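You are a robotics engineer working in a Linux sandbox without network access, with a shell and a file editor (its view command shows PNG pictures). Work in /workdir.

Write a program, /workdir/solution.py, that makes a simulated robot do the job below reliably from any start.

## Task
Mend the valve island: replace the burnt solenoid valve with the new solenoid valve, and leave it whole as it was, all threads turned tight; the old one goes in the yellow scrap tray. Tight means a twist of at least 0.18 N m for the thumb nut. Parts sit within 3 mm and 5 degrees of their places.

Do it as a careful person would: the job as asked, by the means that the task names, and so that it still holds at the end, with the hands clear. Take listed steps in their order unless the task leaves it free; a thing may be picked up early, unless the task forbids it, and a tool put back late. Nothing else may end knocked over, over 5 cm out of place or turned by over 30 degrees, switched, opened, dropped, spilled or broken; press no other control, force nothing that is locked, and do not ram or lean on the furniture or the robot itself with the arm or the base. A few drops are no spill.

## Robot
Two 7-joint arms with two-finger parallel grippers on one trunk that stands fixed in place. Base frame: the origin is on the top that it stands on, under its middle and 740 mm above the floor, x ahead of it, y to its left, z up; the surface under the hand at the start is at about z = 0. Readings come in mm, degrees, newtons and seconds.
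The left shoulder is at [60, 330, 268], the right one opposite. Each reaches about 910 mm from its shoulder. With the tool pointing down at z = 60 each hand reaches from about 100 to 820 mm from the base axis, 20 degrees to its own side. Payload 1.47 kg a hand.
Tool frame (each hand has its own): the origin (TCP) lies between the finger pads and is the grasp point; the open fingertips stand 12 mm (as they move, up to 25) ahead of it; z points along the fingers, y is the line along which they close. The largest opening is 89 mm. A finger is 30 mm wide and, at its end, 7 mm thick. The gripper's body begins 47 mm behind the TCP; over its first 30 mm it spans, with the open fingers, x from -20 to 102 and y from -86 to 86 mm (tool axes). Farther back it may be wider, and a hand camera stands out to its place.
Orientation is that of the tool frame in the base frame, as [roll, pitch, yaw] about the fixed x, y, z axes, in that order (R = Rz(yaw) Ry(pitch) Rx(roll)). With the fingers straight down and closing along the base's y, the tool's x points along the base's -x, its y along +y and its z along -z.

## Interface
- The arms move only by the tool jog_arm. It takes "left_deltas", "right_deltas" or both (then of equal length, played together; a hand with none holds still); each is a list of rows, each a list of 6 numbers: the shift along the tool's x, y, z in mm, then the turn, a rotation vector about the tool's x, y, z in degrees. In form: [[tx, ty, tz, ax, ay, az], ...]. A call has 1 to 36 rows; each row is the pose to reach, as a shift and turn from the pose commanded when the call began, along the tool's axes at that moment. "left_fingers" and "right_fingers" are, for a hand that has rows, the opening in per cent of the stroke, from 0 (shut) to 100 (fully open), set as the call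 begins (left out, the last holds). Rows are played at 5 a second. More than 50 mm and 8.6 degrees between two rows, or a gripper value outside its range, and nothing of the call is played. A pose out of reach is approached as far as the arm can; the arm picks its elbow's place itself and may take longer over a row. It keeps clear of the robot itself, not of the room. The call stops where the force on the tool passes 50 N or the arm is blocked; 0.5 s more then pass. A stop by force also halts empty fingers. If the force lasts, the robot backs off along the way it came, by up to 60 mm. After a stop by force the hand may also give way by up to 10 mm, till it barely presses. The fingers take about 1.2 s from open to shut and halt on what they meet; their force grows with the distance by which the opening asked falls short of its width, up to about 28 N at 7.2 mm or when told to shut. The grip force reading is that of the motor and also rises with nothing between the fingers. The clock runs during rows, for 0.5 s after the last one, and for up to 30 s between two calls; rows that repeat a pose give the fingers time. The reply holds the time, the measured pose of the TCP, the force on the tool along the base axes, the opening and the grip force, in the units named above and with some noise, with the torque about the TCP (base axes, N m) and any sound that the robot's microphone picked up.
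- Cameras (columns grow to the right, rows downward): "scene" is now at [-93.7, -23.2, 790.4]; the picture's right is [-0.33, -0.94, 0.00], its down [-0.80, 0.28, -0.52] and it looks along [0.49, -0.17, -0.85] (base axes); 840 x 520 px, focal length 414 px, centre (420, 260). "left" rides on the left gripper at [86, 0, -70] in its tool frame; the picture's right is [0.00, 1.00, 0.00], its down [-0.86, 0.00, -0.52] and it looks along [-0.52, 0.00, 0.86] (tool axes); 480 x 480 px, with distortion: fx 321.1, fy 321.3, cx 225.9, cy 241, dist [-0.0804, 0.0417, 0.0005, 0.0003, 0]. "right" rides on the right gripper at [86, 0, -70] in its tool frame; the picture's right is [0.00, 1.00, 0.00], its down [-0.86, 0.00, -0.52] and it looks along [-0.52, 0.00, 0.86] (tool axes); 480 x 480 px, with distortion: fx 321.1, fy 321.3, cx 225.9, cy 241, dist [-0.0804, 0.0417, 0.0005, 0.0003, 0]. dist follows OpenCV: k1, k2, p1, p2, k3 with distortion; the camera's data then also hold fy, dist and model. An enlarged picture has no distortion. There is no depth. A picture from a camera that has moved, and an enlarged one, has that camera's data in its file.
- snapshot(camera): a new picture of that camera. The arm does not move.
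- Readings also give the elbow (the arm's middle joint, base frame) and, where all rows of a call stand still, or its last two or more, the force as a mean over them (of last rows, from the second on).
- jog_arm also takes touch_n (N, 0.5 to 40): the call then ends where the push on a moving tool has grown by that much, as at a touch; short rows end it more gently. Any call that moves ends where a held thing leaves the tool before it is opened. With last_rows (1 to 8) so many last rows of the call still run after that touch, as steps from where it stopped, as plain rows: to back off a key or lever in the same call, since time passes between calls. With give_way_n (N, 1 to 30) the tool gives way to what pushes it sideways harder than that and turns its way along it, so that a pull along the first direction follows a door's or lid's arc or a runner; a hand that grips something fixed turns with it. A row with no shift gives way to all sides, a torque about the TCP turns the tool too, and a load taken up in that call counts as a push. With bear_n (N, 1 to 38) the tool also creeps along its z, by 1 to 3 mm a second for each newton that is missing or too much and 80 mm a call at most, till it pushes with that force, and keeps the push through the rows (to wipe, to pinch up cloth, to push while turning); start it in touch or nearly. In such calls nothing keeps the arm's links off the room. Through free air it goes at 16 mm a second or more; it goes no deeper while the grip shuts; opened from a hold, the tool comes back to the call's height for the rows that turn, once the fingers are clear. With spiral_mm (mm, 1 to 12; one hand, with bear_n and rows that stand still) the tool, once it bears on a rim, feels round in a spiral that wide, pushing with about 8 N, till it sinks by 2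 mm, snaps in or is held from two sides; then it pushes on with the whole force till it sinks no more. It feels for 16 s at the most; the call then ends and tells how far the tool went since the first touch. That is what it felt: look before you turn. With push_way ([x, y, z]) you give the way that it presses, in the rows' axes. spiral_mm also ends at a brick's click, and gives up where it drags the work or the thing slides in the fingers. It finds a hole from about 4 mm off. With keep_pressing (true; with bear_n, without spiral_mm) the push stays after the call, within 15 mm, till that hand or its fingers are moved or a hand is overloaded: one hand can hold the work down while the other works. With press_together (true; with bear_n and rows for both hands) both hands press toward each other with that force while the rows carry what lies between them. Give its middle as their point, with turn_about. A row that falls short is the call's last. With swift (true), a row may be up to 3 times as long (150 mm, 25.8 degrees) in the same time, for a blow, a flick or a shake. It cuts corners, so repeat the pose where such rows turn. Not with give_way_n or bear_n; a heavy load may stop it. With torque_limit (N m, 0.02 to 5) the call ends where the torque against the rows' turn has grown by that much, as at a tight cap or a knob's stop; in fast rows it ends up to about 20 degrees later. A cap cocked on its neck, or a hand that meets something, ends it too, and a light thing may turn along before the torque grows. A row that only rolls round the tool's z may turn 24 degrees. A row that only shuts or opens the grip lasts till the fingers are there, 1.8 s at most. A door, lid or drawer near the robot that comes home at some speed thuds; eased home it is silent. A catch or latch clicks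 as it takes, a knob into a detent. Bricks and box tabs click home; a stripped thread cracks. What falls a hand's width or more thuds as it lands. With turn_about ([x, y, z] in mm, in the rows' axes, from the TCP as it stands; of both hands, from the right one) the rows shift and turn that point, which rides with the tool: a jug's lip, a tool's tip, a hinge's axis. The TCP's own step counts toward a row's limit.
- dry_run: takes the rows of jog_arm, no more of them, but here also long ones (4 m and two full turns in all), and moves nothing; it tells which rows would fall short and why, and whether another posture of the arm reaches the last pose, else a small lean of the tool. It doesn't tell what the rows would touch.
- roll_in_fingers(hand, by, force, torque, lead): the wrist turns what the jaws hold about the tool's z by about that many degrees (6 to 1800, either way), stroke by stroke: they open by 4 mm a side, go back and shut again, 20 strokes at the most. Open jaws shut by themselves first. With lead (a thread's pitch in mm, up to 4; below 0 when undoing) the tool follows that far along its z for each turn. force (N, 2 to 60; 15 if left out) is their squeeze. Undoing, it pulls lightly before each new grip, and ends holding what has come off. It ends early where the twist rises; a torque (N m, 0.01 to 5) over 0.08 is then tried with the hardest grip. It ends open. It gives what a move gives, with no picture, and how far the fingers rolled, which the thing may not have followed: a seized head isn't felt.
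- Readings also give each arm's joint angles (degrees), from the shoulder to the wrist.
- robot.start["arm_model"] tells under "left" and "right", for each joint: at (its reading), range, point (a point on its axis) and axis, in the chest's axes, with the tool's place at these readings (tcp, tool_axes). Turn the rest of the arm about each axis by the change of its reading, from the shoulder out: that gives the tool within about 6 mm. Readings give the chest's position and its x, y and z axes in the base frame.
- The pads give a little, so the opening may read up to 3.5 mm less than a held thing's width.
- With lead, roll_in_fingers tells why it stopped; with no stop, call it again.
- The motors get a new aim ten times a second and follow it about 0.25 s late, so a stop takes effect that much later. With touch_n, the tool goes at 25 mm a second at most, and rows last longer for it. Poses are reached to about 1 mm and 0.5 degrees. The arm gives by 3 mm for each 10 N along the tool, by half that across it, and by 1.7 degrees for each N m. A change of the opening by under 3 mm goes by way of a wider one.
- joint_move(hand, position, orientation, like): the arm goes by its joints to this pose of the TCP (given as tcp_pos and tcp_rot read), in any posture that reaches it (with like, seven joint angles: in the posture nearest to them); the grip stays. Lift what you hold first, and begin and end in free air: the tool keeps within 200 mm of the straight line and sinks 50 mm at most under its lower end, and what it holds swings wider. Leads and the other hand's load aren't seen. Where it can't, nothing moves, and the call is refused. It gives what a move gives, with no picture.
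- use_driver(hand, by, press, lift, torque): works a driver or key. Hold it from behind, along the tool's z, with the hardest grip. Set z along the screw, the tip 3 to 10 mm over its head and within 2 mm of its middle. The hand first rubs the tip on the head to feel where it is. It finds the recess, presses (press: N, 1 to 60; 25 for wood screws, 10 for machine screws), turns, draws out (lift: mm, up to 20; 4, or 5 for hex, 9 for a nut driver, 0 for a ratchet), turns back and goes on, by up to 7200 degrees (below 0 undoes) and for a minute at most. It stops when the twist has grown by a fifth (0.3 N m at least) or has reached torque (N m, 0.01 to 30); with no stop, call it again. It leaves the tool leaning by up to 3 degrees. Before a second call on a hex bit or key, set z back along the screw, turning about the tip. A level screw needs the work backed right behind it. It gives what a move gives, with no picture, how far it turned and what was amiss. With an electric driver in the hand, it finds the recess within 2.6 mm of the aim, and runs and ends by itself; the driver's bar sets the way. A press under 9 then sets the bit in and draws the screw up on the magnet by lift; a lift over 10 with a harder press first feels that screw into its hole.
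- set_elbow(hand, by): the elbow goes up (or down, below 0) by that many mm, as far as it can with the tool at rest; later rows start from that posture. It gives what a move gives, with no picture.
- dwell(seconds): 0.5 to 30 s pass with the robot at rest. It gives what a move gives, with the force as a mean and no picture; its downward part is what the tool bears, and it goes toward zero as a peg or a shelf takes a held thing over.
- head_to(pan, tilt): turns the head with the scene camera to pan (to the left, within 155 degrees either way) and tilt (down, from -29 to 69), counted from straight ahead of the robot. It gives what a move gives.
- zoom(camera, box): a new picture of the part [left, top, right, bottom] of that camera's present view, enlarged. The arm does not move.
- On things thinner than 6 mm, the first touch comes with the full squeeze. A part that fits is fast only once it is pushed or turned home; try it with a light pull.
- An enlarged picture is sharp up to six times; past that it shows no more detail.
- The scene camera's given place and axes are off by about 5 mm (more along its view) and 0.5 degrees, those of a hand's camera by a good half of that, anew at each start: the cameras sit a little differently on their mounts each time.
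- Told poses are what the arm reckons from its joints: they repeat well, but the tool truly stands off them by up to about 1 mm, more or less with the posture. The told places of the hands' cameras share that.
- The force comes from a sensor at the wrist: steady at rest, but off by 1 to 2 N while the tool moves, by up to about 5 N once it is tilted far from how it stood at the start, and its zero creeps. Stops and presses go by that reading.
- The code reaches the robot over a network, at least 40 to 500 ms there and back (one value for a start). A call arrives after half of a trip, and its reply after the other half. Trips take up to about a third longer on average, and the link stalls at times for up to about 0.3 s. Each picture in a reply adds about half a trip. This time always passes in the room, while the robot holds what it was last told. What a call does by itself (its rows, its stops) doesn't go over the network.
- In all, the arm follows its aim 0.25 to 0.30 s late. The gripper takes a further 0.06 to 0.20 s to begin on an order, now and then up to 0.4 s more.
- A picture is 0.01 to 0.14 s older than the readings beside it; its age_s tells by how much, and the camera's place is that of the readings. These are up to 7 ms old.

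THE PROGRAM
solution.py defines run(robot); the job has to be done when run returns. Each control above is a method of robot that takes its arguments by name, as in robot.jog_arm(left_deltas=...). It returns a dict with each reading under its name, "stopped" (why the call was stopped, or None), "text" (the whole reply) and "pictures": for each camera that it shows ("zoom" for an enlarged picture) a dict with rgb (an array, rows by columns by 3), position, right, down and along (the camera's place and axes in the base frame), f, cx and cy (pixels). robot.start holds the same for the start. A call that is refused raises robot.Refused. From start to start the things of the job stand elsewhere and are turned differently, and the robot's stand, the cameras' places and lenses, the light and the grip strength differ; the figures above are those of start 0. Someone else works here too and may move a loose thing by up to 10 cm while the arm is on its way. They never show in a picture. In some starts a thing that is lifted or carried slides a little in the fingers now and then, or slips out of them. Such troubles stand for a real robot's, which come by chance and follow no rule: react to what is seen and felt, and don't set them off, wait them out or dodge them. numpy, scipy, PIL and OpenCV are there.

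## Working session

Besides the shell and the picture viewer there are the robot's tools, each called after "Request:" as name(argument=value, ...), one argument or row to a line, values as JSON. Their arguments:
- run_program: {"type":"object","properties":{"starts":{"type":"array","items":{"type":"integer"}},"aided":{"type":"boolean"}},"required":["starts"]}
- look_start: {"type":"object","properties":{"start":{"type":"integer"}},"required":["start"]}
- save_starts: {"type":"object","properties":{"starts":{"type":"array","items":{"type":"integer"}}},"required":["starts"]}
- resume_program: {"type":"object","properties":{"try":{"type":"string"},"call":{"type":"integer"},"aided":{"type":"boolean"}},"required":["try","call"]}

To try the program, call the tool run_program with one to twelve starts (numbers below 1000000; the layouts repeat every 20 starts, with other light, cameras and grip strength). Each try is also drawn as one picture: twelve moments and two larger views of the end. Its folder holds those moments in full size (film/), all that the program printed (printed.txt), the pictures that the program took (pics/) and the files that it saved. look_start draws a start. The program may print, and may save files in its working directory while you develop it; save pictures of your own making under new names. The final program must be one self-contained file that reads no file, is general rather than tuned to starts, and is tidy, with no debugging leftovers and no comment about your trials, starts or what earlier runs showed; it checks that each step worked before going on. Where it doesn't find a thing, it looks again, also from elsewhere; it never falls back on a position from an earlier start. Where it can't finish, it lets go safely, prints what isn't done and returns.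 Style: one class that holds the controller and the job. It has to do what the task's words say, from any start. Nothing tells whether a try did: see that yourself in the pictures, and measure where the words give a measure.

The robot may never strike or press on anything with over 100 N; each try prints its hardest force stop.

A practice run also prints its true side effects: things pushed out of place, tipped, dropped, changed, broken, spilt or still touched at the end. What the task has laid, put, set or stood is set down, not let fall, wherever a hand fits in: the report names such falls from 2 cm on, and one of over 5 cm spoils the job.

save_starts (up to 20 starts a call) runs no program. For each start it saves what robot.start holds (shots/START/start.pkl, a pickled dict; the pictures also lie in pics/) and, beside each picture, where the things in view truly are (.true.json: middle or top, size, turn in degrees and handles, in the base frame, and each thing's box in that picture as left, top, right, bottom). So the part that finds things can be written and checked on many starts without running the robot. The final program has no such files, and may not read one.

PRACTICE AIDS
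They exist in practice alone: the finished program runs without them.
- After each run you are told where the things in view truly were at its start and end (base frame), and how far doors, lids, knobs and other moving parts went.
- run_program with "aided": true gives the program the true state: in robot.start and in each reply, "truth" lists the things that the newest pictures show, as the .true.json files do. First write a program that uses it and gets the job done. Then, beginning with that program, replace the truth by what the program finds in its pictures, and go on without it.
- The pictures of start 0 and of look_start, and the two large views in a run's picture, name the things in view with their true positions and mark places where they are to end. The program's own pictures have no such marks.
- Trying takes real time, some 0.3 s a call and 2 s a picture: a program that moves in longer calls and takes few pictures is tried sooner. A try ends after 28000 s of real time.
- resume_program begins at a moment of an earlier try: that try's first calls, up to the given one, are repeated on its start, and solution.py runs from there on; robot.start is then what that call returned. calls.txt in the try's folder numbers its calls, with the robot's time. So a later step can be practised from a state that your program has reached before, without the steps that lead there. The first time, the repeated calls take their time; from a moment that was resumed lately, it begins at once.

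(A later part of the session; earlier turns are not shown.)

```bash
cd /workdir && cat src/e_job.py
```

```text
    # ------------------------------------------------------------------ choosing a grip

    @staticmethod
    def upright_hold(name, turn, lean=0):
        """The tool's pose in a part's frame for its usual grip: turned about the upright, and leaning with the camera up."""
        return frame(z=GRIPS[name][0] - 14, rz=turn) @ frame(ry=-lean) @ frame(z=14) @ DOWN

    @staticmethod
    def spare_depth(tool, opening):
        """How far the tool may go on along its fingers before the hand is about to touch the table."""
        return (lowest(tool, gripper(opening)) - 1.5) / -tool[2, 2] if tool[2, 2] < -0.45 else -999.0

    @staticmethod
    def pinched(name, hold):
        """From where to where a part reaches between the pads, with the fingertips at a pose in its frame."""
        pads = apply(hold, np.mgrid[-15:16:3, 0:1, -40:1:4].reshape(3, -1).T)[:, None]
        low, high, across = SOLIDS[name][:, 0], SOLIDS[name][:, 1], np.abs(hold[:3, 1]) > 0.5
        between = np.all((pads > low) & (pads < high) | across, axis=2).any(0)
        reach = (SOLIDS[name][between | (np.arange(len(low)) == 0)] - hold[:3, 3]) @ hold[:3, 1]
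        return reach.min(), reach.max()

    def holds(self, name, pose):
        """Ways to hold a part that lies so: (cost, the tool's pose in the part's frame, width, is it the usual grip).

        The other grips cost the more, the less they bite and the more tipped they have to leave the part.
        """
        leans = (0, 8, -8, 15) if name in VALVES else (0,)
        for turn, lean in itertools.product(range(0, 360, 90 if name in NUTS else 180), leans):
            hold = self.upright_hold(name, turn, lean)
            if tilt(pose) < 35 and self.spare_depth(pose @ hold, GRIPS[name][1]) > -1:
                yield abs(lean) / 8, hold, GRIPS[name][1], True
        middle = frame(*SOLIDS[name][0].mean(0)) @ max(FACES, key=lambda face: (pose @ face)[2, 2])
        offsets = [(along, 0) for along in (-55, 55, 0)] if name in LONG else [(0, shift) for shift in range(-9, 10, 3)]
        for turn, lean, (along, shift) in itertools.product(range(0, 360, 90), range(-30, 61, 15), offsets):
            tips = middle @ frame(rz=turn) @ frame(along, ry=-lean) @ frame(shift) @ DOWN
            low, high = self.pinched(name, tips @ frame(z=3))
            width = high - low
            hold = tips @ frame(y=(low + high) / 2, z=-tip_reach(width))
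            for rest in sorted(RESTS[name], key=tilt) if width < 60 else []:
                most = min(10, self.spare_depth(pose @ hold, width), self.spare_depth(rest @ hold, width))
                for depth in np.arange(most, -3, -5):
                    cost = 10 + tilt(rest) / 4 - min(depth, 15 - abs(shift), 6) - depth / 10 + abs(lean) / 15
                    yield cost + 5 * (name in LONG and not along), hold @ frame(z=depth), width, False
                if most > -3:
                    break

    def grasps(self, name, hands, failed=()):
        """The ways in which these hands can take a loose part, best first, but none near a pose that has failed.

        Each is (hand, hold, width, how much wider to open, can the part be fitted as so held).
        """
        pose, queue = self.lies[name], []
        for (cost, hold, width, usual), hand in itertools.product(self.holds(name, pose), hands):
            fit = usual and hand == self.worker and (
                name in NUTS or self.posture(hand, self.homes[name] @ hold) is not None)
            if not fit:
                cost += 15 + norm(pose[:3, 3] - self.base(hand)) / 100 + 5 * (hand != self.worker)
            queue.append((cost, len(queue), None, hand, hold, width, fit))
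        heapq.heapify(queue)
        while queue:
            cost, index, room, hand, hold, width, fit = heapq.heappop(queue)
            if room is not None:
                yield hand, hold, width, 10 + min(room, 12), fit
            elif (all(norm(unframe(inv(tool) @ pose @ hold)) > 20 for tool in failed)
                  and (room := self.room_to_grip(hand, pose @ hold, width + 10, name)) > 0):
                heapq.heappush(queue, (cost + max(0, 12 - room), index, room, hand, hold, width, fit))

    # ------------------------------------------------------------------ handling

    def use(self, hand):
        """Go on with a hand; the one used till now is parked if it is the other."""
        if hand != self.hand:
            self.park(self.hand)
            self.hand = hand

    def approach(self, name, failed):
        """Bring a hand over a loose part, for the best grip that it can get to. Returns that way to take it, or None."""
        for hand, hold, width, gap, fit in itertools.islice(self.grasps(name, HANDS, failed), 40):
            hover = backed(self.lies[name] @ hold, HOVER)
            if self.room_to_grip(hand, hover, 89, name) > 6:
                self.use(hand)
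                if self.reach(hover):
                    return hold, width, gap, fit
        return None

    def nudge(self, name):
        """Draw a part out into the open, with the shut fingertips pressing lightly on top of it."""
        def openness(shift):
            points = apply(self.lies[name], extent(name)) + shift
            return min([norm(points[:, :2], axis=1).min() - 100]
                       + [self.gaps(points, other).min() for other in self.lies if other != name])

        shifts = [apply(frame(rz=turn), [length, 0, 0]) for turn in range(0, 360, 30) for length in (15, 30, 45)]
        shift = max(shifts, key=lambda shift: openness(shift) + openness(shift / 2))
        body = apply(self.lies[name], SHAPES[name][name == "bar"][1])
        top = frame(*body[:, :2].mean(0) + 4 * shift[:2] / norm(shift), body[:, 2].max())
        tools = [(hand, top @ frame(rz=turn) @ frame(ry=-lean) @ frame(z=tip_reach(0)) @ DOWN)
                 for hand in (self.worker, OTHER[self.worker]) for lean in (0, -25, 25) for turn in range(0, 360, 30)]
        rooms = [min(10, *(self.room_to_grip(hand, frame(*way) @ tool, 0, name) for way in (0 * shift, shift)))
                 for hand, tool in tools]
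        for room, (hand, tool) in sorted(zip(rooms, tools), key=lambda entry: -entry[0]):
            if room > 0:
                self.use(hand)
                self.fingers(0)
                if self.reach(backed(tool, HOVER)):
                    if self.feel(8 - HOVER, 3, 5) or self.feel(-16, 2):
                        self.play(self.line(frame(*shift) @ self.aim[hand], 3), bear_n=4)
                    self.move(backed(self.aim[hand], HOVER))
                    return self.fingers(89)
        raise RuntimeError(f"no hand can get at the {name}")

    def close_on(self, name, hold, width, gap):
        """From above, go down round a part and grip it. Tells whether it is held."""
        grasp = self.lies[name] @ hold
        self.move(backed(grasp, HOVER), opening=width + gap)
        if not self.feel(-HOVER, 6, 5):
            self.fingers(0)
            if abs(self.read("opening") - width) < 3.6:
                del self.lies[name]
                self.note_held(name, width, grasp, hold)
                return True
            self.fingers(width + gap)
        self.move(backed(grasp, HOVER))
        return False

    def note_held(self, name, width, grasp, hold):
        """The fingers centre a part, but along their faces it stays where it was."""
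        offset = unframe(inv(self.tool()) @ grasp) * [1, 0, 1, 0, 1, 0]
        self.held, self.width = name, width
        self.grip = self.seems = frame(*offset) @ inv(hold)
        view = self.look(name, self.tool() @ self.grip, 15)
        seems, score = self.sight(view, 1 if self.hand == self.worker else 4, self.grip)
        if score > LIKELY:
            self.seems = seems

    def pick(self, name):
        """Take a loose part up. Tells whether it can be fitted as it is held."""
        points, failed = corners(SHAPES[name]), []
        for _ in range(12):
            way = self.approach(name, failed)
            if way is None:
                self.nudge(name)
                failed.clear()
            else:
                believed, pose = self.lies[name], self.verify(name)
                if pose is not None:
                    self.lies[name] = pose
                    if norm(apply(pose, points) - apply(believed, points), axis=1).max() > 9:
                        continue
                    if self.close_on(name, *way[:3]):
                        self.move(backed(self.aim[self.hand], 25))
                        return way[3]
                failed.append(self.lies[name] @ way[0])
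            self.search(name)
        raise RuntimeError(f"the {name} cannot be gripped")

    def sight(self, view, scale, start):
        """The held part's pose in the tool's frame as a view shows it, and how well, if it is so many mm off a start."""
        tool = self.tool()
        reaches = [reach for reach in (12, 8, 4, 2.5, 1.5, 0.8) if reach <= 3 * scale]
        pose, score = self.fit_pose([view], SHAPES[self.held], tool @ start, tool @ PADS,
                                    np.array([0.5, 0.5, 1, 0, 0.8, 0]) * scale, reaches)
        shift = unframe(inv(tool @ PADS) @ pose @ inv(start) @ PADS) * [1, 0, 1, 0, 1, 0]
        return PADS @ frame(*shift) @ inv(PADS) @ start, score

    def regard(self):
        """Look at the held part, and allow for it if it has slid in the fingers."""
        view = self.look(self.held, self.tool() @ self.grip, 15)
        sights = [self.sight(view, scale, self.seems) for scale in (1, 4)]
        if max(score for _, score in sights) < LIKELY + 0.1:
            view = self.look(self.held, self.tool() @ frame(z=20) @ self.grip, 40)
            sights += [self.sight(view, 4, PADS @ frame(z=z, ry=ry) @ inv(PADS) @ self.seems)
                       for z in range(0, 41, 10) for ry in range(-45, 46, 15)]
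        seems, score = max(sights, key=lambda sight: sight[1] + 0.1 * (sight is sights[0]))
        before, after = (apply(inv(self.mount[self.hand]) @ pose, corners(SHAPES[self.held])) for pose in (self.seems, seems))
        if score > LIKELY and np.median(norm(np.cross(before, after), axis=1) / norm(before, axis=1)) > 0.7:
            slide = seems @ inv(self.seems)
            self.grip, self.seems = slide @ self.grip, seems
            if norm(unframe(inv(PADS) @ slide @ PADS)) > 10:
                raise InterruptedError(f"The {self.held} has slid far in the fingers.")

    def height_over(self, pose):
        return (self.tool() @ self.grip)[2, 3] - pose[2, 3]

    def release(self, gap, pose):
        """Open the fingers, and draw them up off the part, which lies at a pose."""
        name, self.held = self.held, None
        self.lies[name] = pose
        self.fingers(self.width + gap)
        self.move(backed(self.aim[self.hand], HOVER))

    def set_down(self, pose, leeway=8.0):
        """Lay the held part at a pose, by touch. Tells whether it could be reached, and was free within a leeway."""
        if not self.reach(raised(pose, 40) @ inv(self.grip)):
            return False
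        self.regard()
        self.move(raised(pose, 40) @ inv(self.grip))
        if not (self.feel(-26, 5, 5) or self.feel(-24, 3)) or self.height_over(pose) > leeway:
            self.move(raised(self.aim[self.hand], 15))
            return False
        self.release(12, pose)
        return True

    def best_rest(self):
        """The most upright way in which the part can be laid down as it is held."""
        return max(RESTS[self.held], key=lambda rest: min(self.spare_depth(rest @ inv(self.grip), self.width), -4) - tilt(rest) / 90)

    def bare_places(self, name):
        """Places with enough bare table round them for a part that lies along the island, nearest first."""
        free = self.bare.copy()
        for other in self.lies:
            free &= self.gaps(self.cells, other) > (35 if other == "new valve" else 5)
        length = np.ptp(corners(SHAPES[name]), axis=0).max()
        size = (np.array([length, 20 if name in LONG else length]) + 50) // 20 * 2 + 1
        free = cv2.erode(free.astype(np.uint8), np.ones(size.astype(int), np.uint8), borderValue=0) > 0
        places = self.cells[free & (norm(self.cells - self.base(self.worker), axis=-1) > 235)]
        return places[np.argsort(norm(places - self.tool()[:3, 3], axis=1))]

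    def put_aside(self):
        """Lay the held part, as upright as may be, at the nearest place where the working hand can take it again."""
        name, rest = self.held, self.best_rest()
        holds = sorted(self.holds(name, rest), key=lambda hold: hold[0])[:2]
        yaws = bearing(self.island[:3, 0]) + np.array((0, 180) if name in LONG else (0, 180, 90, 270, 45, 135, 225, 315))
        tried = []
        for place, yaw in itertools.product(self.bare_places(name)[::3], yaws):
            pose = frame(*place, rz=yaw) @ rest
            if (len(tried) < 5 and all(norm(place - other) > 50 for other in tried)
                    and self.room_to_grip(self.hand, pose @ inv(self.grip), self.width + 14, name) > 18
                    and any(self.room_to_grip(self.worker, pose @ hold, width + 14, name) > 18 for _, hold, width, _ in holds)):
                if self.set_down(pose, 8 + 8 * len(tried)):
                    return
                tried.append(place)
        raise RuntimeError(f"there is no room for the {name}")

    def pass_over(self):
        """Let the other hand take the part from the one that holds it still. Tells whether it has."""
        name, giver, grip, held_width = self.held, self.hand, self.grip, self.width
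        self.held, self.lies[name], self.hand = None, self.tool() @ grip, OTHER[giver]
        for _, hold, width, _, _ in itertools.islice(self.grasps(name, [self.hand]), 3):
            if self.reach(backed(self.lies[name] @ hold, HOVER)) and self.close_on(name, hold, width, 26):
                pose, self.hand, self.width, taken_width = self.tool() @ self.grip, giver, held_width, self.width
                self.release(26, pose)
                self.use(OTHER[giver])
                self.held, self.width = name, taken_width
                del self.lies[name]
                return True
        self.use(giver)
        self.held = name
        del self.lies[name]
        return False

    def hand_over(self):
        """Roll the held bridge or bar a quarter turn toward upright, by way of the other hand."""
        name, rest = self.held, self.best_rest()
        roll = np.degrees(np.arctan2(rest[2, 1], rest[2, 2]))
        toward = np.sign(self.base()[1])
        for x, z, y, yaw in itertools.product((330, 260, 400), (130, 190), (0, -80, 80), (0, 180, 30, 210, -30, 150)):
            pose = frame(x, y, z, rz=yaw) @ frame(rx=roll - np.copysign(50, roll))
            tool = pose @ inv(self.grip)
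            if tool[1, 2] * toward < 0 and self.room(tool) > 30 and self.reach(tool):
                self.regard()
                if self.pass_over():
                    return
        raise RuntimeError(f"the {name} cannot be passed to the other hand")

    def rearrange(self):
        """Lay the held part down so that it can be gripped better, and see how it has come to lie."""
        name = self.held
        if name in LONG and tilt(self.best_rest()) > 45:
            self.hand_over()
        self.put_aside()
        self.search(name)

    def recover(self, name):
        """After a mishap: lay the part aside if it is still held and comes free, else let it be.

        Then see how it lies, and the loose parts next to it, which it may have hit.
        """
        if self.held and not self.feel(30, 15, 5):
            self.put_aside()
        else:
            if self.held:
                self.held, self.lies[name] = None, self.tool() @ self.grip
            self.fingers(min(89, max(self.width, self.read("opening")) + 7))
            self.feel(30, 15, 5)
        self.fingers(89)
        self.search(name)
        points = apply(self.lies[name], extent(name))
        for other in [other for other in RESTS if other != name and other in self.lies]:
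            if not self.seated(other, self.lies[other]) and self.gaps(points, other).min() < 20:
                self.search(other)

    def carry(self, name, deliver):
        """Take a part and deliver it; if it gets away, find it and take it anew."""
        astray = False
        for _ in range(16):
            try:
                if astray:
                    self.recover(name)
                    astray = False
                if self.seated(name, self.lies[name]):
                    self.unscrew(name) if name in NUTS else self.pull_out(name)
                elif deliver == self.put_aside and np.allclose(self.lies[name][2], (0, 0, 1, 0), atol=0.01):
                    return
                elif not self.pick(name):
                    self.rearrange()
                    continue
                return deliver()
            except InterruptedError as trouble:
                print(trouble)
                astray = True
        raise RuntimeError(f"the {name} cannot be carried")

    # ------------------------------------------------------------------ work on the island

    def grip_seated(self, name, turn):
        hold = self.upright_hold(name, turn)
        for _ in range(3):
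            self.travel(raised(self.lies[name] @ hold, HOVER))
            if self.close_on(name, hold, GRIPS[name][1], 7):
                return
        raise RuntimeError(f"the {name} cannot be gripped in its seat")

    def pull_out(self, name):
        """Draw a part straight up out of its seat."""
        facing = bearing(self.lies[name][:3, 0]) - self.azimuth(self.lies[name])
        self.grip_seated(name, 0 if abs(wrap(facing)) < 90 else 180)
        if self.feel(GRIPS[name][2] + 12, 35, 5):
            raise RuntimeError(f"the {name} does not come out")
        self.move(raised(self.aim[self.hand], max(0.0, 95 - self.height_over(self.island))))
        self.regard()

    def enter(self, home, rest, force):
        """Feel the held part into its seat and push it down to a height. Tells the force while it hung free."""
        entry = GRIPS[self.held][2]
        over = max(entry + 8, 96 - home[2, 3])
        self.travel(raised(home, over) @ inv(self.grip))
        for attempt in range(5):
            self.regard()
            self.move(raised(home, over) @ inv(self.grip))
            slack = self.read("ft_force")[2]
            if not self.feel(entry + 3 - over, 5, 5):
                self.feel(-entry - 5, 4)
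            if attempt and abs(self.height_over(home) - entry) < 4:
                down = inv(self.aim[self.hand])[:3, :3] @ [0, 0, -1]
                self.play([self.aim[self.hand]] * 2, bear_n=8, spiral_mm=2 + attempt, push_way=down.tolist())
            if self.height_over(home) < entry + 2:
                self.feel(rest - self.height_over(home) - force / 2.5, force)
            if self.height_over(home) < rest + 3.5:
                return slack
            if self.feel(over - self.height_over(home), 20, 5):
                break
        raise InterruptedError(f"The {self.held} does not go into its seat.")

    def plug_in(self):
        """Push the held valve or bridge home, and try it with a light pull."""
        name, home = self.held, self.homes[self.held]
        for force in (20, 26, 32):
            slack = self.enter(home, 0, force)
            seated = raised(self.aim[self.hand], self.tool()[2, 3] - self.aim[self.hand][2, 3])
            if any(self.weigh(raised(seated, by)) < slack - 3 for by in (1.2, 2.1, 3)):
                self.weigh(raised(seated, -2))
                return self.release(7, home)
        raise RuntimeError(f"the {name} does not snap home")

    def lay_bar(self):
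        self.enter(self.homes["bar"], 0, 6)
        self.release(7, self.homes["bar"])

    def scrap(self):
        """Set the held valve down in the middle of the tray."""
        for _ in range(4):
            tray = self.lies["tray"]
            poses = [tray @ frame(z=TRAY_FLOOR, rz=turn) for turn in range(0, 360, 30)]
            pose = max(poses, key=lambda pose: min(15, self.room(raised(pose, 20) @ inv(self.grip))))
            self.travel(raised(pose, 100) @ inv(self.grip))
            seen, score = self.fit_flat([self.look("tray", tray, 30)], SHAPES["tray"], [tray], (20, 12, 6, 4))[0]
            if score < LIKELY:
                self.search("tray")
                continue
            self.lies["tray"] = seen
            if self.set_down(seen @ inv(tray) @ pose):
                return
        raise RuntimeError("the burnt valve cannot be set down in the tray")

    # ------------------------------------------------------------------ the thumb nuts

    def stroke_ends(self, name):
        """The least and the greatest heading for turning a nut at which opening fingers miss the post beside it."""
        azimuth = self.azimuth(self.homes[name])
        post = bearing(self.island[:3, :3] @ [-17 * np.sign(HOMES[name][0, 3]), 20, 0])
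        return [next(azimuth + sense * turn for turn in range(WRIST_TURN - 4, 60, -2)
                     if not 32 < abs(wrap(2 * (azimuth + sense * turn + 90 - post))) < 94) for sense in (-1, 1)]

    def roll(self, name, start, end, rise, step=23.0):
        """The tool's poses on a nut's axis from one heading to another, so far over the usual height."""
        place = self.homes[name][:3, 3] + [0, 0, TURNING_HEIGHT + rise]
        return [frame(*place, rz=heading) @ DOWN for heading in np.linspace(start, end, int(abs(end - start) / step) + 2)]

    def heading(self, name):
        azimuth = self.azimuth(self.homes[name])
        return azimuth + wrap(bearing(self.aim[self.hand][:3, 0]) - azimuth)

    def wind_back(self, name, end, rise=0.0):
        """Open the fingers and turn the wrist to a heading, high enough to pass the post."""
        rows = self.roll(name, self.heading(name), end, max(rise, 3.5)) + self.roll(name, end, end, rise)[:1]
        if not self.play([self.aim[self.hand]] + rows, GRIPS[name][1] + 7):
            raise InterruptedError("The hand met something on its way.")

    def stroke(self, name, start, end, rise, step, limit):
        """Take a fresh grip on a nut and turn it. Tells whether the twist rose to the limit."""
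        self.wind_back(name, start)
        stopped = not self.play([self.aim[self.hand]] + self.roll(name, start, end, rise, step), 0, torque_limit=limit)
        if abs(self.read("opening") - GRIPS[name][1]) > 3.6:
            raise InterruptedError(f"The {name} is not between the fingers.")
        return stopped

    def unscrew(self, name):
        """Turn a nut off, stroke by stroke, till a light pull lifts it."""
        low, high = self.stroke_ends(name)
        lead, risen = PITCH * (high - low) / 360, (self.lies[name] - self.homes[name])[2, 3]
        self.grip_seated(name, low - bearing(self.lies[name][:3, 0]))
        self.held, self.lies[name] = None, self.homes[name]
        self.wind_back(name, low)
        slack = self.weigh(self.aim[self.hand])
        for _ in range(18):
            if self.stroke(name, low, high, lead, 23, 1.5):
                raise RuntimeError(f"the {name} does not turn")
            risen += lead
            if risen > THREAD and self.weigh(raised(self.aim[self.hand], 3)) > slack - 3 and not self.feel(16, 8, 4):
                del self.lies[name]
                self.note_held(name, GRIPS[name][1], self.tool(), self.upright_hold(name, 0))
                self.move(raised(self.aim[self.hand], 12))
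                return
        raise RuntimeError(f"the {name} does not come off")

    def screw_on(self):
        """Set the held nut on its stud and turn it down till it is tight."""
        name, home = self.held, self.homes[self.held]
        low, high = self.stroke_ends(name)
        self.enter(frame(*home[:3, 3], rz=high - bearing(inv(self.grip)[:3, 0])), THREAD, 6)
        self.held, self.lies[name], sunk = None, home, 0.0
        for _ in range(16):
            stopped = self.stroke(name, high, low, -0.7 if sunk else -1.5, 23, 0.1)
            sunk += PITCH * (high - self.heading(name)) / 360
            if stopped and self.stroke(name, high, high - 60, 0, 3, TIGHT):
                if sunk < THREAD - 2:
                    raise InterruptedError(f"The {name} jams before it is down.")
                self.stroke(name, high, high - 60, 0, 3, FIRM)
                return self.wind_back(name, self.heading(name), HOVER / 2)
        raise RuntimeError(f"the {name} does not get tight")

    # ------------------------------------------------------------------ the job

    def let_go(self):
        """Set down what is held, at a bare place or else where the hand is, and draw the open hand up."""
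        try:
            if self.held:
                self.put_aside()
        except Exception as trouble:
            print(trouble)
        if self.held:
            self.held = None
            self.feel(-self.tool()[2, 3], 4, 5)
        self.fingers(min(89.0, self.read("opening") + 8))
        self.play(self.line(raised(self.aim[self.hand], max(0.0, 220 - self.aim[self.hand][2, 3]))))

    def steps(self):
        return [("look round", self.survey),
                ("take the contact bridge off", lambda: self.carry("bridge", self.put_aside)),
                ("take the nut at A off", lambda: self.carry(NUTS[0], self.put_aside)),
                ("take the nut at E off", lambda: self.carry(NUTS[1], self.put_aside)),
                ("take the clamp bar off", lambda: self.carry("bar", self.put_aside)),
                ("find the burnt valve", self.find_burnt_valve),
                ("put the burnt valve in the tray", lambda: self.carry("burnt valve", self.scrap)),
                ("plug the new valve in", lambda: self.carry("new valve", self.plug_in)),
                ("lay the clamp bar on", lambda: self.carry("bar", self.lay_bar)),
                ("tighten the nut at A", lambda: self.carry(NUTS[0], self.screw_on)),
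                ("tighten the nut at E", lambda: self.carry(NUTS[1], self.screw_on)),
                ("plug the contact bridge on", lambda: self.carry("bridge", self.plug_in))]

    def mend(self):
        steps = self.steps()
        for index, (words, step) in enumerate(steps):
            try:
                step()
            except Exception as trouble:
                print(f"Stopped: {str(trouble).rstrip('.')}. Not done: {'; '.join(words for words, _ in steps[index:])}.")
                break
            print("Done:", words)
        self.let_go()


def run(robot):
    ValveIslandMender(robot).mend()
```

```bash
cd /workdir && cat src/b_motion.py; cat build.sh; cat tmp/x_twist.py; cat src/z_dev.py
```

```text
    # ------------------------------------------------------------------ moving

    def call(self, control, **arguments):
        reply = getattr(self.robot, control)(**arguments)
        self.reading.update(reply)
        return reply

    def read(self, name, hand=None):
        return np.array(self.reading[f"{hand or self.hand}_{name}"], float)

    def tool(self, hand=None):
        """The measured pose of a hand."""
        pose = frame(*self.read("tcp_pos", hand))
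        pose[:3, :3] = Rotation.from_euler("xyz", self.read("tcp_rot", hand), degrees=True).as_matrix()
        return pose

    def rows(self, poses):
        return {self.hand + "_deltas": [unframe(inv(self.aim[self.hand]) @ pose).tolist() for pose in poses]}

    def play(self, poses, opening=None, **options):
        """Take the tool through these poses, with the fingers at an opening. Tells whether it got to the last."""
        if opening is not None:
            options[self.hand + "_fingers"] = float(np.clip((opening + 0.6) / 0.9, 0, 100)) if opening else 0
        for first in range(0, len(poses), 36):
            part = poses[first:first + 36]
            reply = self.call("jog_arm", **self.rows(part), **options)
            short = reply["stopped"] or "out of reach" in reply["text"]
            self.aim[self.hand] = self.tool() if short or "bear_n" in options else part[-1]
            self.check_held()
            if short:
                return False
        return True

    def line(self, goal, step=40.0):
        start = self.aim[self.hand]
        way = unframe(inv(start) @ goal)
        count = int(max(norm(way[:3]) / step, norm(way[3:]) / 8)) + 1
        return [start @ frame(*way * share) for share in np.arange(1, count + 1) / count]

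    def move(self, goal, step=40.0, opening=None):
        """Go straight to a pose through free air. Tells whether the arm reaches it."""
        there = self.play(self.line(goal, step) + [goal], opening)
        if self.reading["stopped"]:
            raise InterruptedError("The hand met something on its way.")
        return there

    def feel(self, by, force, step=2.0):
        """Go up or down until the push has grown by a force. Tells whether it has."""
        start = self.aim[self.hand]
        goal = backed(start, by)
        if self.play(self.line(goal, step) + [goal], touch_n=force):
            return False
        self.aim[self.hand] = backed(start, (self.tool() - start)[:3, 3] @ (goal - start)[:3, 3] / by)
        return True

    def weigh(self, pose):
        """Go to a pose close by, and tell the upward force on the tool at rest there."""
        self.play(self.line(pose, 2.0) + [pose] * 3)
        return self.read("ft_force")[2]

    def fingers(self, opening):
        self.play([self.aim[self.hand]], opening)

    def check_held(self):
        stop = str(self.reading.get("stopped"))
        if self.held and ("left the tool" in stop or self.read("opening") < max(self.width - 5, self.width / 2)):
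            name, self.held = self.held, None
            self.lies[name] = landed(SHAPES[name], self.tool() @ self.grip)
            raise InterruptedError(f"The {name} slipped out of the fingers.")

    def ways(self, start, angles, goal):
        """The clear ways from a pose and its posture to a goal, lowest first: straight up, by the joints, straight down.

        Each is given as the poses before and after the move by the joints, and the posture after it.
        """
        final = self.posture(self.hand, goal)
        for height in (0, 70, 95, 115, 135, 160, 200, 260, 340, 450) if final is not None else ():
            first, last = (raised(pose, max(0.0, height - pose[2, 3])) for pose in (start, goal))
            ends = self.posture(self.hand, first, angles), self.posture(self.hand, last)
            if (ends[0] is not None and ends[1] is not None
                    and all(self.clearance_in_passing(turn) > (12 if self.held else 6) for turn in np.linspace(*ends, 16))
                    and all(self.clearance_from_robot(self.hand, turn) > 0
                            for turn in np.linspace(ends, (angles, final), 6, endpoint=False).reshape(-1, 7))):
                yield first, last, ends[1]

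    def reach(self, goal, detours=(0.5, 0, 1)):
        """Go to a pose by a clear way, if need be with a detour high in front of the arm. Tells whether there is one."""
        start = self.aim[self.hand]
        for first, last, angles in self.ways(start, self.read("joint angles"), goal):
            if (first[2, 3] <= self.aim[self.hand][2, 3] or self.move(first)) and self.swing(last, angles):
                return last[2, 3] <= goal[2, 3] or self.move(goal)
        for share in detours:
            azimuth = self.azimuth(start) + share * wrap(self.azimuth(goal) - self.azimuth(start))
            hub = frame(*self.base(), rz=azimuth) @ frame(310, 0, 220) @ DOWN
            if self.room(hub) > 12 and any(self.ways(hub, self.posture(self.hand, hub), goal)) and self.reach(hub, ()):
                return self.reach(goal, ())
        return False

    def travel(self, goal):
        if not self.reach(goal):
            raise RuntimeError("there is no clear way for the arm")

    def swing(self, goal, angles):
        """Go to a pose by the joints. Tells whether the robot takes that order."""
        turn = Rotation.from_matrix(goal[:3, :3]).as_euler("xyz", degrees=True)
        try:
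            reply = self.call("joint_move", hand=self.hand, position=goal[:3, 3].tolist(),
                              orientation=turn.tolist(), like=angles.tolist())
        except self.robot.Refused:
            return False
        self.aim[self.hand] = self.tool() if reply["stopped"] else goal
        self.check_held()
        if reply["stopped"]:
            raise InterruptedError("The hand met something on its way.")
        return True

    def park(self, hand):
        """Draw a hand up high toward the place where it began, out of the way and out of the head's view."""
        self.hand = hand
        way = (self.robot.start[hand + "_tcp_pos"] - self.base()) * [1, 1, 0]
        goal = frame(*self.base() + 280 * way / norm(way) + [0, 0, 590])
        if self.lies:
            self.travel(goal @ frame(rz=bearing(way)) @ DOWN)
        else:
            goal[:3, :3] = self.aim[hand][:3, :3]
            self.move(goal, 48)

    # ------------------------------------------------------------------ the arms and the room around them

    def base(self, hand=None):
        return np.array(self.robot.start["arm_model"][hand or self.hand]["point"][0]) * [1, 1, 0]

    def azimuth(self, pose, hand=None):
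        return bearing(pose[:3, 3] - self.base(hand))

    def links(self, hand, angles):
        """The tool's pose, and each joint's place and axis, at these joint angles."""
        arm = self.robot.start["arm_model"][hand]
        pose = frame(*self.robot.start["chest position"])
        places, axes = [], []
        for place, axis, turn in zip(np.array(arm["point"]), np.array(arm["axis"]), angles - arm["at"]):
            places.append(apply(pose, place))
            axes.append(pose[:3, :3] @ axis)
            spin = frame(0, 0, 0, *axis * turn)
            spin[:3, 3] = place - spin[:3, :3] @ place
            pose = pose @ spin
        tool = frame(*arm["tcp"])
        tool[:3, :3] = np.transpose(arm["tool_axes"])
        return pose @ tool, np.array(places), np.array(axes)

    def posture(self, hand, goal, near=None):
        """Joint angles that reach a pose, or None: those nearest to some given ones, else with the elbow on top."""
        arm = self.robot.start["arm_model"][hand]
        sense, azimuth = np.sign(arm["axis"][0][2]), self.azimuth(goal @ frame(z=-200), hand)
        angles = near
        if near is None:
            angles = np.array([sense * azimuth, -20, 0, 130, 0, 70, sense * wrap(azimuth - bearing(goal[:3, 0]))])
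        for _ in range(40):
            tool, places, axes = self.links(hand, angles)
            error = np.r_[(goal - tool)[:3, 3] / 200, np.radians(unframe(goal @ inv(tool))[3:])]
            if norm(error) < 2e-3:
                low, high = np.transpose(arm["range"])
                turned = near is None and abs(angles[6]) > WRIST_TURN + 4
                return None if turned or np.any(angles < low + 2) or np.any(angles > high - 2) else angles
            slopes = np.vstack([np.cross(axes, tool[:3, 3] - places).T / 200, axes.T])
            slopes[:, 2] *= near is not None
            step = slopes.T @ np.linalg.solve(slopes @ slopes.T + 1e-4 * np.eye(6), error)
            angles = angles + np.degrees(step) * min(1.0, 0.3 / np.abs(step).max())
        return None

    def bulk(self, hand, angles, spheres):
        """Spheres that cover an arm: its column, its links, and these ones that ride on the tool."""
        tool, places, axes = self.links(hand, angles)
        shoulder, elbow, wrist = places[1], places[3], places[4]
        column = np.vstack([beads(self.base(hand), shoulder, 55), beads(shoulder, shoulder - 80 * axes[1], 55, 2)])
        links = np.vstack([beads(shoulder - 40 * axes[1], elbow, 62), beads(elbow, wrist, 55, 7)])
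        return column, links, np.c_[apply(tool, spheres[:, :3]), spheres[:, 3]]

    def gaps(self, points, name):
        """How far each point is from a thing."""
        local = apply(inv(self.lies[name]), points)[..., None, :]
        return norm(local - np.clip(local, SOLIDS[name][:, 0], SOLIDS[name][:, 1]), axis=-1).min(-1)

    def clearance_from_robot(self, hand, angles, spheres=gripper(89)):
        """How near an arm with these spheres on its tool comes to the other arm, the head's stand or its own column."""
        other = OTHER[hand]
        column, links, riders = self.bulk(hand, angles, spheres)
        robot = np.vstack([*self.bulk(other, self.read("joint angles", other), gripper(self.read("opening", other))),
                           beads((0, 0, 25), (0, 0, 115), 47, 3),
                           beads((0, 0, 120), self.mount["scene"][:3, 3], 22, 20)])
        return min((norm(mine[:, None, :3] - theirs[:, :3], axis=2) - mine[:, 3:] - theirs[:, 3]).min()
                   for mine, theirs in ((np.vstack([links, riders]), robot), (riders, column)))

    def clearance(self, hand, angles, spheres, without=None):
        """How near such an arm comes to the things, all but one, or to the rest of the robot."""
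        arm = np.vstack(self.bulk(hand, angles, spheres)[1:])
        gaps = [(self.gaps(arm[:, :3], name) - arm[:, 3]).min() for name in self.lies if name != without]
        return min(gaps + [self.clearance_from_robot(hand, angles, spheres)])

    def clearance_in_passing(self, angles):
        """The clearance of the arm in use with what it holds, also from the table."""
        spheres = gripper(self.read("opening"))
        if self.held:
            spheres = np.vstack([spheres, np.pad(apply(self.grip, extent(self.held)), ((0, 0), (0, 1)))])
        return min(self.clearance(self.hand, angles, spheres), lowest(self.links(self.hand, angles)[0], spheres))

    def room(self, pose):
        """The clearance of the arm in use with the tool passing a pose; far below zero if it cannot get there."""
        angles = self.posture(self.hand, pose)
        return -999.0 if angles is None else self.clearance_in_passing(angles)

    def room_to_grip(self, hand, pose, opening, name):
        """The clearance of an arm that has its open fingers round a part."""
        angles = self.posture(hand, pose)
        return -999.0 if angles is None else self.clearance(hand, angles, gripper(opening), name)

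#!/bin/bash
# build.sh | build.sh dev [expfile] | build.sh resume RUN STEP [expfile]
cd /workdir
cat src/[a-y]_*.py > solution.py
if [ "$1" = dev ]; then cat src/z_dev.py $2 >> solution.py; fi
if [ "$1" = resume ]; then cat src/z_dev.py $4 >> solution.py
python3 -c "
import base64,zlib
print('RESUME = (%r, $3)' % base64.b64encode(zlib.compress(open('runs/$2/state$3.pkl','rb').read())).decode())" >> solution.py; grep "^STEP $3 " runs/$2/log.txt; fi
python3 -m py_compile solution.py && rm -rf __pycache__; wc -l solution.py


DevBase = Dev
class Dev(DevBase):
    """practice only: after a nut is done, turns it on in small steps and notes the steady twist and its true turn"""
    def screw_on(s):
        name = s.held
        super().screw_on()
        low, high = s.stroke_ends(name)
        s.wind_back(name, high)
        s.play([s.aim[s.hand]] * 4); zero = s.read("ft_torque")[2]
        def yaw():
            return [t["yaw"] for t in s.reading.get("truth") or [] if t["name"] == "thumb nut" and norm(t["centre"][:2] - s.tool()[:2, 3]) < 20]
        out = [f"open {yaw()}"]; first = yaw()
        s.fingers(0)
        for k in np.arange(0, 70, 1.5):
            s.play([s.roll(name, high - k, high - k, 0)[0]] * 5)
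            out.append(f"{s.read('ft_torque')[2] - zero:.2f}/{(yaw() or [0])[0]:.0f}")
            if first and yaw() and abs(wrap(yaw()[0] - first[0])) >= 5: break
        s.log.write(f"     TWIST {name} " + " ".join(out) + "\n")
        s.wind_back(name, s.heading(name), HOVER / 2)
    def steps(s):
        return super().steps()[:-1]


# ================= development wrapper (not part of the final program)
import pickle, re, sys, time, traceback
np.set_printoptions(precision=2, suppress=True, linewidth=200)
TRUE = {"bridge": "contact bridge", "bar": "clamp bar", "new valve": "new solenoid valve", "burnt valve": "burnt solenoid valve",
        NUTS[0]: "thumb nut", NUTS[1]: "thumb nut", "tray": "scrap tray", "island": "clamp bar"}
QUIET = ("<module>", "run", "mend", "<lambda>", "play", "carry", "run_path", "_run_module_code", "_run_code", "_run_module_as_main", "go", "<genexpr>", "call", "<listcomp>")


class Dev(ValveIslandMender):
    n = 0
    def __init__(s, robot):
        s.log = open("log.txt", "w", buffering=1); s.last_pic = None; s.k = 0; s.mute = 0; s.cpu = time.process_time()
        super().__init__(robot)
    def loc(s, pose):
        u = inv(s.island) @ pose
        return f"{u[:3, 3].round(1)} h{bearing(u[:3, 0]):.1f} t{np.degrees(np.arccos(min(1, abs(u[2, 2])))):.1f}"
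    def part(s, pose):
        u = inv(s.island) @ pose
        return f"{u[:3, 3].round(1)} x{u[:3, 0].round(2)} z{u[:3, 2].round(2)}"
    def call(s, control, **a):
        who = "/".join(dict.fromkeys(f.name for f in traceback.extract_stack()[:-1] if f.name not in QUIET))
        s.n += 1
        cpu = time.process_time() - s.cpu
        if cpu > 3: s.log.write(f"     cpu {cpu:.1f}\n")
        try:
            r = super().call(control, **a)
        except Exception as e:
            s.log.write(f"#{s.n} {who} {control} REFUSED {e}\n"); s.cpu = time.process_time(); raise
        if control in ("zoom", "snapshot"):
            p = dict(next(iter(r["pictures"].values()))); c = a["camera"]
            p.update(tool=s.tool(c) if c in HANDS else None, opening=s.reading.get(c + "_opening"), mount=s.mount[c], truth=r.get("truth"),
                     lies=dict(s.lies), held=s.held, grip=s.grip, island=s.island)
            s.last_pic = p; s.k = 0
            ok, p2 = cv2.imencode(".png", p["rgb"]); pickle.dump({**p, "rgb": p2}, open(f"v{s.n:03d}.pkl", "wb"))
            s.log.write(f"#{s.n} {who} {c} {a.get('box')}\n")
        else:
            extra = " | ".join(l for l in r["text"].split("\n") if l and not l.startswith(("left_", "right_", "clock", "chest", "head", "truth")) and "allow a turn" not in l)
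            extra = re.sub(r"stopped in row (\d+) \([a-z]+ hand\): the (force|torque)[^|]*", r"STOP\1 \2 ", extra)
            tr = [t for t in r.get("truth") or [] if t["name"] == TRUE.get(s.held)]
            if tr and s.held:
                c = corners(SHAPES[s.held]); mid = apply(s.tool() @ s.grip, (c.min(0) + c.max(0)) / 2)
                t = min(tr, key=lambda t: norm(t["centre"] - mid)); extra = f"held{(s.tool()[:3, :3].T @ (t['centre'] - mid)).round(0)} tilt{t['tilt']} " + extra
            if "stroke" in who and "torque_limit" in a:
                extra += " yaw " + str([t["yaw"] for t in r.get("truth") or [] if t["name"] == "thumb nut" and norm(t["centre"][:2] - s.tool()[:2, 3]) < 20]) + f" grip {s.read('grip_force')}"
            o = {k.split("_")[-1] if "fingers" in k else k: (round(v, 2) if isinstance(v, float) else v) for k, v in a.items() if "deltas" not in k and k not in ("position", "orientation", "like", "hand", "push_way")}
            s.log.write(f"#{s.n} t{r['clock']:.0f} {who} {s.hand[0]} {o or ''} {s.loc(s.tool())} F{(s.island[:3, :3].T @ s.read('ft_force')).round(1)} Tz{s.read('ft_torque')[2]} op{s.read('opening')} {extra[:170]}\n")
        s.cpu = time.process_time()
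        return r
    def note(s, view, shape, guess, pose, score, kind):
        if s.mute: return
        name = next((k for k, v in SHAPES.items() if v is shape), "?")
        t = [t for t in (s.last_pic or {}).get("truth") or [] if t["name"] == TRUE.get(name)]
        c = corners(shape); mid = apply(pose, (c.min(0) + c.max(0)) / 2) if name != "island" else apply(pose, [0, 0, 69])
        err = ""
        if t:
            t = min(t, key=lambda t: norm(mid - t["centre"])); err = f" err{(s.island[:3, :3].T @ (mid - t['centre'])).round(1)} truetilt{t['tilt']}"
        s.log.write(f"     {kind} {name} {score:.2f} d{unframe(inv(guess) @ pose).round(1)} at {s.part(pose)}{err}\n")
        s.k += 1
        if s.k == 1 or score > s.best:
            s.best = score
            im = s.last_pic["rgb"][:, :, ::-1].copy()
            e = s.edges(view, shape, pose, 1.2); px = s.project(view, apply(inv(view["camera"]) @ pose, e["places"]))
            for q, c, m in zip(px, e["clear"], e["miss"]):
                cv2.circle(im, (int(q[0] * 16), int(q[1] * 16)), 20, (0, 255, 0) if c > .5 and abs(m) < .64 else (255, 0, 255), -1, cv2.LINE_AA, 4)
            cv2.putText(im, f"{s.n} {name} {score:.2f}", (5, 20), 0, .6, (0, 0, 255), 2); cv2.imwrite(f"f{s.n:03d}.jpg", im)
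    def muted(s, f, *a):
        s.mute += 1
        try: return f(*a)
        finally: s.mute -= 1
    def fit_flat(s, views, shape, guesses, *a):
        r = s.muted(super().fit_flat, views, shape, guesses, *a); s.note(views[-1], shape, guesses[0], *r[0], "flat"); return r
    def fit_pose(s, views, shape, guess, *a):
        r = super().fit_pose(views, shape, guess, *a); s.note(views[-1], shape, guess, *r, "pose"); return r
    def identify(s, name, views, rests, guess, *a):
        r = s.muted(super().identify, name, views, rests, guess, *a); s.note(views[-1], SHAPES[name], guess, *r, f"ident{len(views)}"); return r
    def calibrate(s, *a):
        r = super().calibrate(*a); s.log.write(f"     mount {unframe(s.mount[s.hand])} island {unframe(s.island)} {r}\n"); return r
    def approach(s, name, least):
        r = super().approach(name, least)
        if r is None: s.log.write(f"     grasp {name} NONE\n"); return r
        s.log.write(f"     grasp {name} {s.hand} hold{r[0][:3, 3].round(1)} z{r[0][:3, 2].round(2)} y{r[0][:3, 1].round(2)} w{r[1]:.0f} gap{r[2]:.0f} fit {r[3]}\n"); return r
    def regard(s):
        g = s.grip; super().regard()
        s.log.write(f"     regard {s.held} {'SLID ' + str(unframe(s.grip @ inv(g))) if s.grip is not g else 'still'}\n")
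    def verify(s, name):
        b = s.lies[name]; r = s.muted(super().verify, name)
        t = [t for t in (s.last_pic or {}).get("truth") or [] if t["name"] == TRUE.get(name)]
        if r is None: s.log.write(f"     verify {name} NONE\n"); return r
        c = corners(SHAPES[name]); mid = apply(r, (c.min(0) + c.max(0)) / 2)
        err = min((s.island[:3, :3].T @ (mid - t["centre"]) for t in t), key=norm, default=np.zeros(3)).round(1)
        s.log.write(f"     verify {name} {s.hand} d{unframe(inv(b) @ r).round(1)} at {s.part(r)} err{err}\n"); return r
    def search(s, name):
        super().search(name); s.log.write(f"     FOUND {name} {s.part(s.lies[name])}\n")
    SKIP = 0
    def steps(s):
        def wrapped(i, step):
            def go():
                state = {k: v for k, v in s.__dict__.items() if k not in ("robot", "log", "last_pic", "reading", "cpu")}
                state["start"] = {k: v for k, v in s.robot.start.items() if k not in ("pictures", "truth")}
                state["was"] = {k: v for k, v in s.reading.items() if k not in ("pictures", "truth", "text")}
                pickle.dump(state, open(f"state{i}.pkl", "wb")); s.log.write(f"STEP {i} after call {s.n}\n")
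                s.step = i
                try: step()
                except Exception as e:
                    s.log.write("FAILED " + repr(e) + " " + " ".join(f"{f.name}:{f.lineno}" for f in traceback.extract_tb(e.__traceback__)) + "\n")
                    state.update({k: v for k, v in s.__dict__.items() if k in state}, was={k: v for k, v in s.reading.items() if k not in ("pictures", "truth", "text")})
                    pickle.dump(state, open("state99.pkl", "wb")); raise
            return go
        return [(w, wrapped(i, f)) for i, (w, f) in enumerate(super().steps())][s.SKIP:]
    def resume(s, blob, skip):
        import base64, zlib
        state = pickle.loads(zlib.decompress(base64.b64decode(blob)))
        class Proxy:
            def __getattr__(p, k, r=s.robot): return getattr(r, k)
        s.robot = Proxy(); s.robot.start = state.pop("start"); s.reading = {**state.pop("was"), **s.reading}; s.__dict__.update(state); s.SKIP = skip


RESUME = None


def run(robot):
    if RESUME:
        robot.start.setdefault("pictures", {})
    import builtins
    globals()["print"] = lambda *a: None if a[0] == "Done:" else builtins.print(*a)
    d = Dev(robot)
    if RESUME:
        d.resume(*RESUME)
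    d.mend()
```

```bash
cd /workdir && ls runs | tail -20; for d in runs/041*; do echo $d; grep -h TWIST $d/log.txt; done; grep -n "close_on" runs/041_start312/log.txt | tail -20
```

```text
037_start309
037_start310
038_start300
038_start308
039_start311
039_start312
039_start313
039_start314
039_start315
039_start316
039_start317
039_start318
039_start319
039_start332
040_start325
041_start174
041_start300
041_start307
041_start312
041_start317
runs/041_start174
     TWIST nut at A open [-55.0] 0.17/-55 0.26/-55 0.24/-55 0.30/-56 0.26/-56 0.26/-57 0.25/-57 0.16/-57 0.25/-58 0.18/-58 0.20/-58 0.20/-58 0.14/-58 0.17/-59 0.17/-59 0.13/-59 0.13/-59 0.13/-59 0.08/-59 0.08/-59 0.01/-59 -0.01/-59 0.00/-59 -0.06/-59 -0.05/-59 -0.07/-59 0.03/-59 0.06/-59 0.20/-59 0.28/-59 0.24/-60
     TWIST nut at E open [37.0] 0.01/37 0.17/37 0.12/37 0.10/37 0.14/37 0.01/37 0.07/37 0.04/37 0.00/37 0.04/37 0.00/37 -0.08/37 -0.04/37 -0.13/37 -0.06/37 0.03/37 0.17/37 0.18/36 0.18/36 0.25/35 0.19/35 0.31/34 0.26/34 0.29/33 0.30/33 0.25/32
runs/041_start300
     TWIST nut at A open [-52.0] 0.13/-52 0.26/-52 0.27/-53 0.17/-54 0.22/-54 0.33/-55 0.29/-55 0.20/-56 0.23/-56 0.29/-57
     TWIST nut at E open [-14.0] 0.03/-14 0.16/-14 0.22/-15 0.15/-15 0.14/-15 0.17/-16 0.10/-16 0.13/-16 0.19/-16 0.10/-16 0.11/-16 0.11/-16 0.11/-16 0.06/-16 0.02/-16 0.00/-16 0.03/-16 -0.04/-16 -0.04/-16 -0.14/-16 -0.04/-16 0.05/-16 0.19/-16 0.26/-17 0.24/-17 0.20/-18 0.20/-18 0.27/-19
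runs/041_start307
     TWIST nut at A open [12.0] -0.19/12 -0.02/12 0.11/12 0.17/12 0.31/11 0.30/10 0.29/9 0.24/9 0.29/8 0.29/8 0.33/7
     TWIST nut at E open [-103.0] -0.06/-103 0.13/-103 0.23/-104 0.18/-104 0.22/-104 0.20/-105 0.19/-105 0.24/-105 0.12/-106 0.17/-106 0.19/-106 0.19/-106 0.13/-106 0.15/-106 0.05/-107 0.16/-107 0.13/-107 -0.02/-107 0.06/-107 0.07/-107 -0.04/-107 0.01/-107 -0.06/-107 -0.03/-107 -0.10/-106 -0.11/-106 0.10/-106 0.13/-106 0.22/-107 0.23/-107 0.34/-108
runs/041_start312
runs/041_start317
     TWIST nut at A open [-57.0] -0.05/-57 0.11/-57 0.19/-57 0.22/-58 0.22/-59 0.36/-60 0.27/-60 0.28/-61 0.28/-61 0.23/-62
     TWIST nut at E open [-60.0] 0.06/-60 0.20/-60 0.23/-60 0.14/-61 0.12/-61 0.14/-61 0.19/-61 0.11/-61 0.07/-61 0.14/-62 0.03/-62 0.08/-62 0.10/-62 -0.01/-62 0.05/-62 0.02/-62 -0.04/-62 -0.05/-62 -0.09/-62 -0.10/-61 0.00/-61 0.16/-62 0.20/-62 0.19/-62 0.21/-63 0.25/-63 0.30/-64 0.28/-64 0.31/-65
42:#30 t38 pull_out/grip_seated/close_on/feel l {'touch_n': 6} [ -0.   29.  102.7] h180.0 t0.1 F[ 0.1  0.5 -0.2] Tz0.0 op26.8 
43:#31 t40 pull_out/grip_seated/close_on/fingers l {'fingers': 0} [ -0.   29.3 102.7] h180.0 t0.1 F[0.8 1.2 0.4] Tz-0.1 op20.0 
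44:#32 pull_out/grip_seated/close_on/note_held/look left [0, 0, 480, 480]
65:#45 t60 unscrew/grip_seated/close_on/move l {'fingers': 36.22} [-112.5   -0.1  147. ] h8.3 t0.1 F[ 0.   0.  -0.4] Tz0.0 op31.9 
66:#46 t63 unscrew/grip_seated/close_on/feel l {'touch_n': 6} [-112.3   -0.    91.8] h8.3 t0.1 F[ 0.1  0.2 -0.2] Tz0.0 op31.9 
67:#47 t64 unscrew/grip_seated/close_on/fingers l {'fingers': 0} [-112.3    0.2   92. ] h8.3 t0.0 F[-0.1  1.1 -0.4] Tz0.01 op25.5 
68:#48 unscrew/grip_seated/close_on/note_held/look left [150, 233, 301, 384]
107:#81 t156 unscrew/grip_seated/close_on/move l {'fingers': 36.22} [111.9   0.4 146.5] h-56.4 t0.2 F[-0.1  0.4 -0.2] Tz0.0 op31.9 
108:#82 t159 unscrew/grip_seated/close_on/feel l {'touch_n': 6} [111.6  -0.4  92. ] h-56.4 t0.2 F[0.3 0.4 0. ] Tz0.0 op31.9 
109:#83 t160 unscrew/grip_seated/close_on/fingers l {'fingers': 0} [112.1  -0.   92. ] h-56.5 t0.2 F[-0.8  0.   0.1] Tz0.0 op25.3 
110:#84 unscrew/grip_seated/close_on/note_held/look left [150, 234, 301, 385]
147:#115 t253 pull_out/grip_seated/close_on/move l {'fingers': 21.78} [  0.5   0.6 146. ] h180.0 t0.1 F[-0.3  0.3 -0.1] Tz0.0 op19.1 
148:#116 t256 pull_out/grip_seated/close_on/feel l {'touch_n': 6} [-0.4  0.4 91.9] h179.9 t0.1 F[ 0.1 -0.   0.6] Tz0.0 op18.7 STOP12 force 
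149:#117 t258 pull_out/grip_seated/close_on/move l  [ -1.    0.  145.8] h180.0 t0.1 F[-0.1  0.4 -0.1] Tz0.01 op19.1 
151:#119 t260 pull_out/grip_seated/close_on/move l {'fingers': 21.78} [ -0.   -0.4 145.6] h179.9 t0.1 F[-0.2  0.2 -0.3] Tz0.0 op19.1 
152:#120 t263 pull_out/grip_seated/close_on/feel l {'touch_n': 6} [-0.3  0.3 92. ] h179.9 t0.1 F[-0.1  0.1  0. ] Tz0.01 op18.7 STOP12 force 
153:#121 t264 pull_out/grip_seated/close_on/move l  [ -0.5   0.1 145.6] h180.0 t0.1 F[-0.1  0.2 -0.2] Tz0.01 op19.1 
155:#123 t266 pull_out/grip_seated/close_on/move l {'fingers': 21.78} [ -0.5   0.2 145.5] h180.0 t0.1 F[-0.1  0.1  0. ] Tz0.01 op19.1 
156:#124 t269 pull_out/grip_seated/close_on/feel l {'touch_n': 6} [-0.1  0.7 91.9] h179.9 t0.1 F[ 0.1 -0.3  0.4] Tz0.01 op18.7 STOP12 force 
157:#125 t271 pull_out/grip_seated/close_on/move l  [ -0.7   0.4 145.7] h180.0 t0.1 F[-0.1  0.1 -0.2] Tz0.0 op19.1 
```

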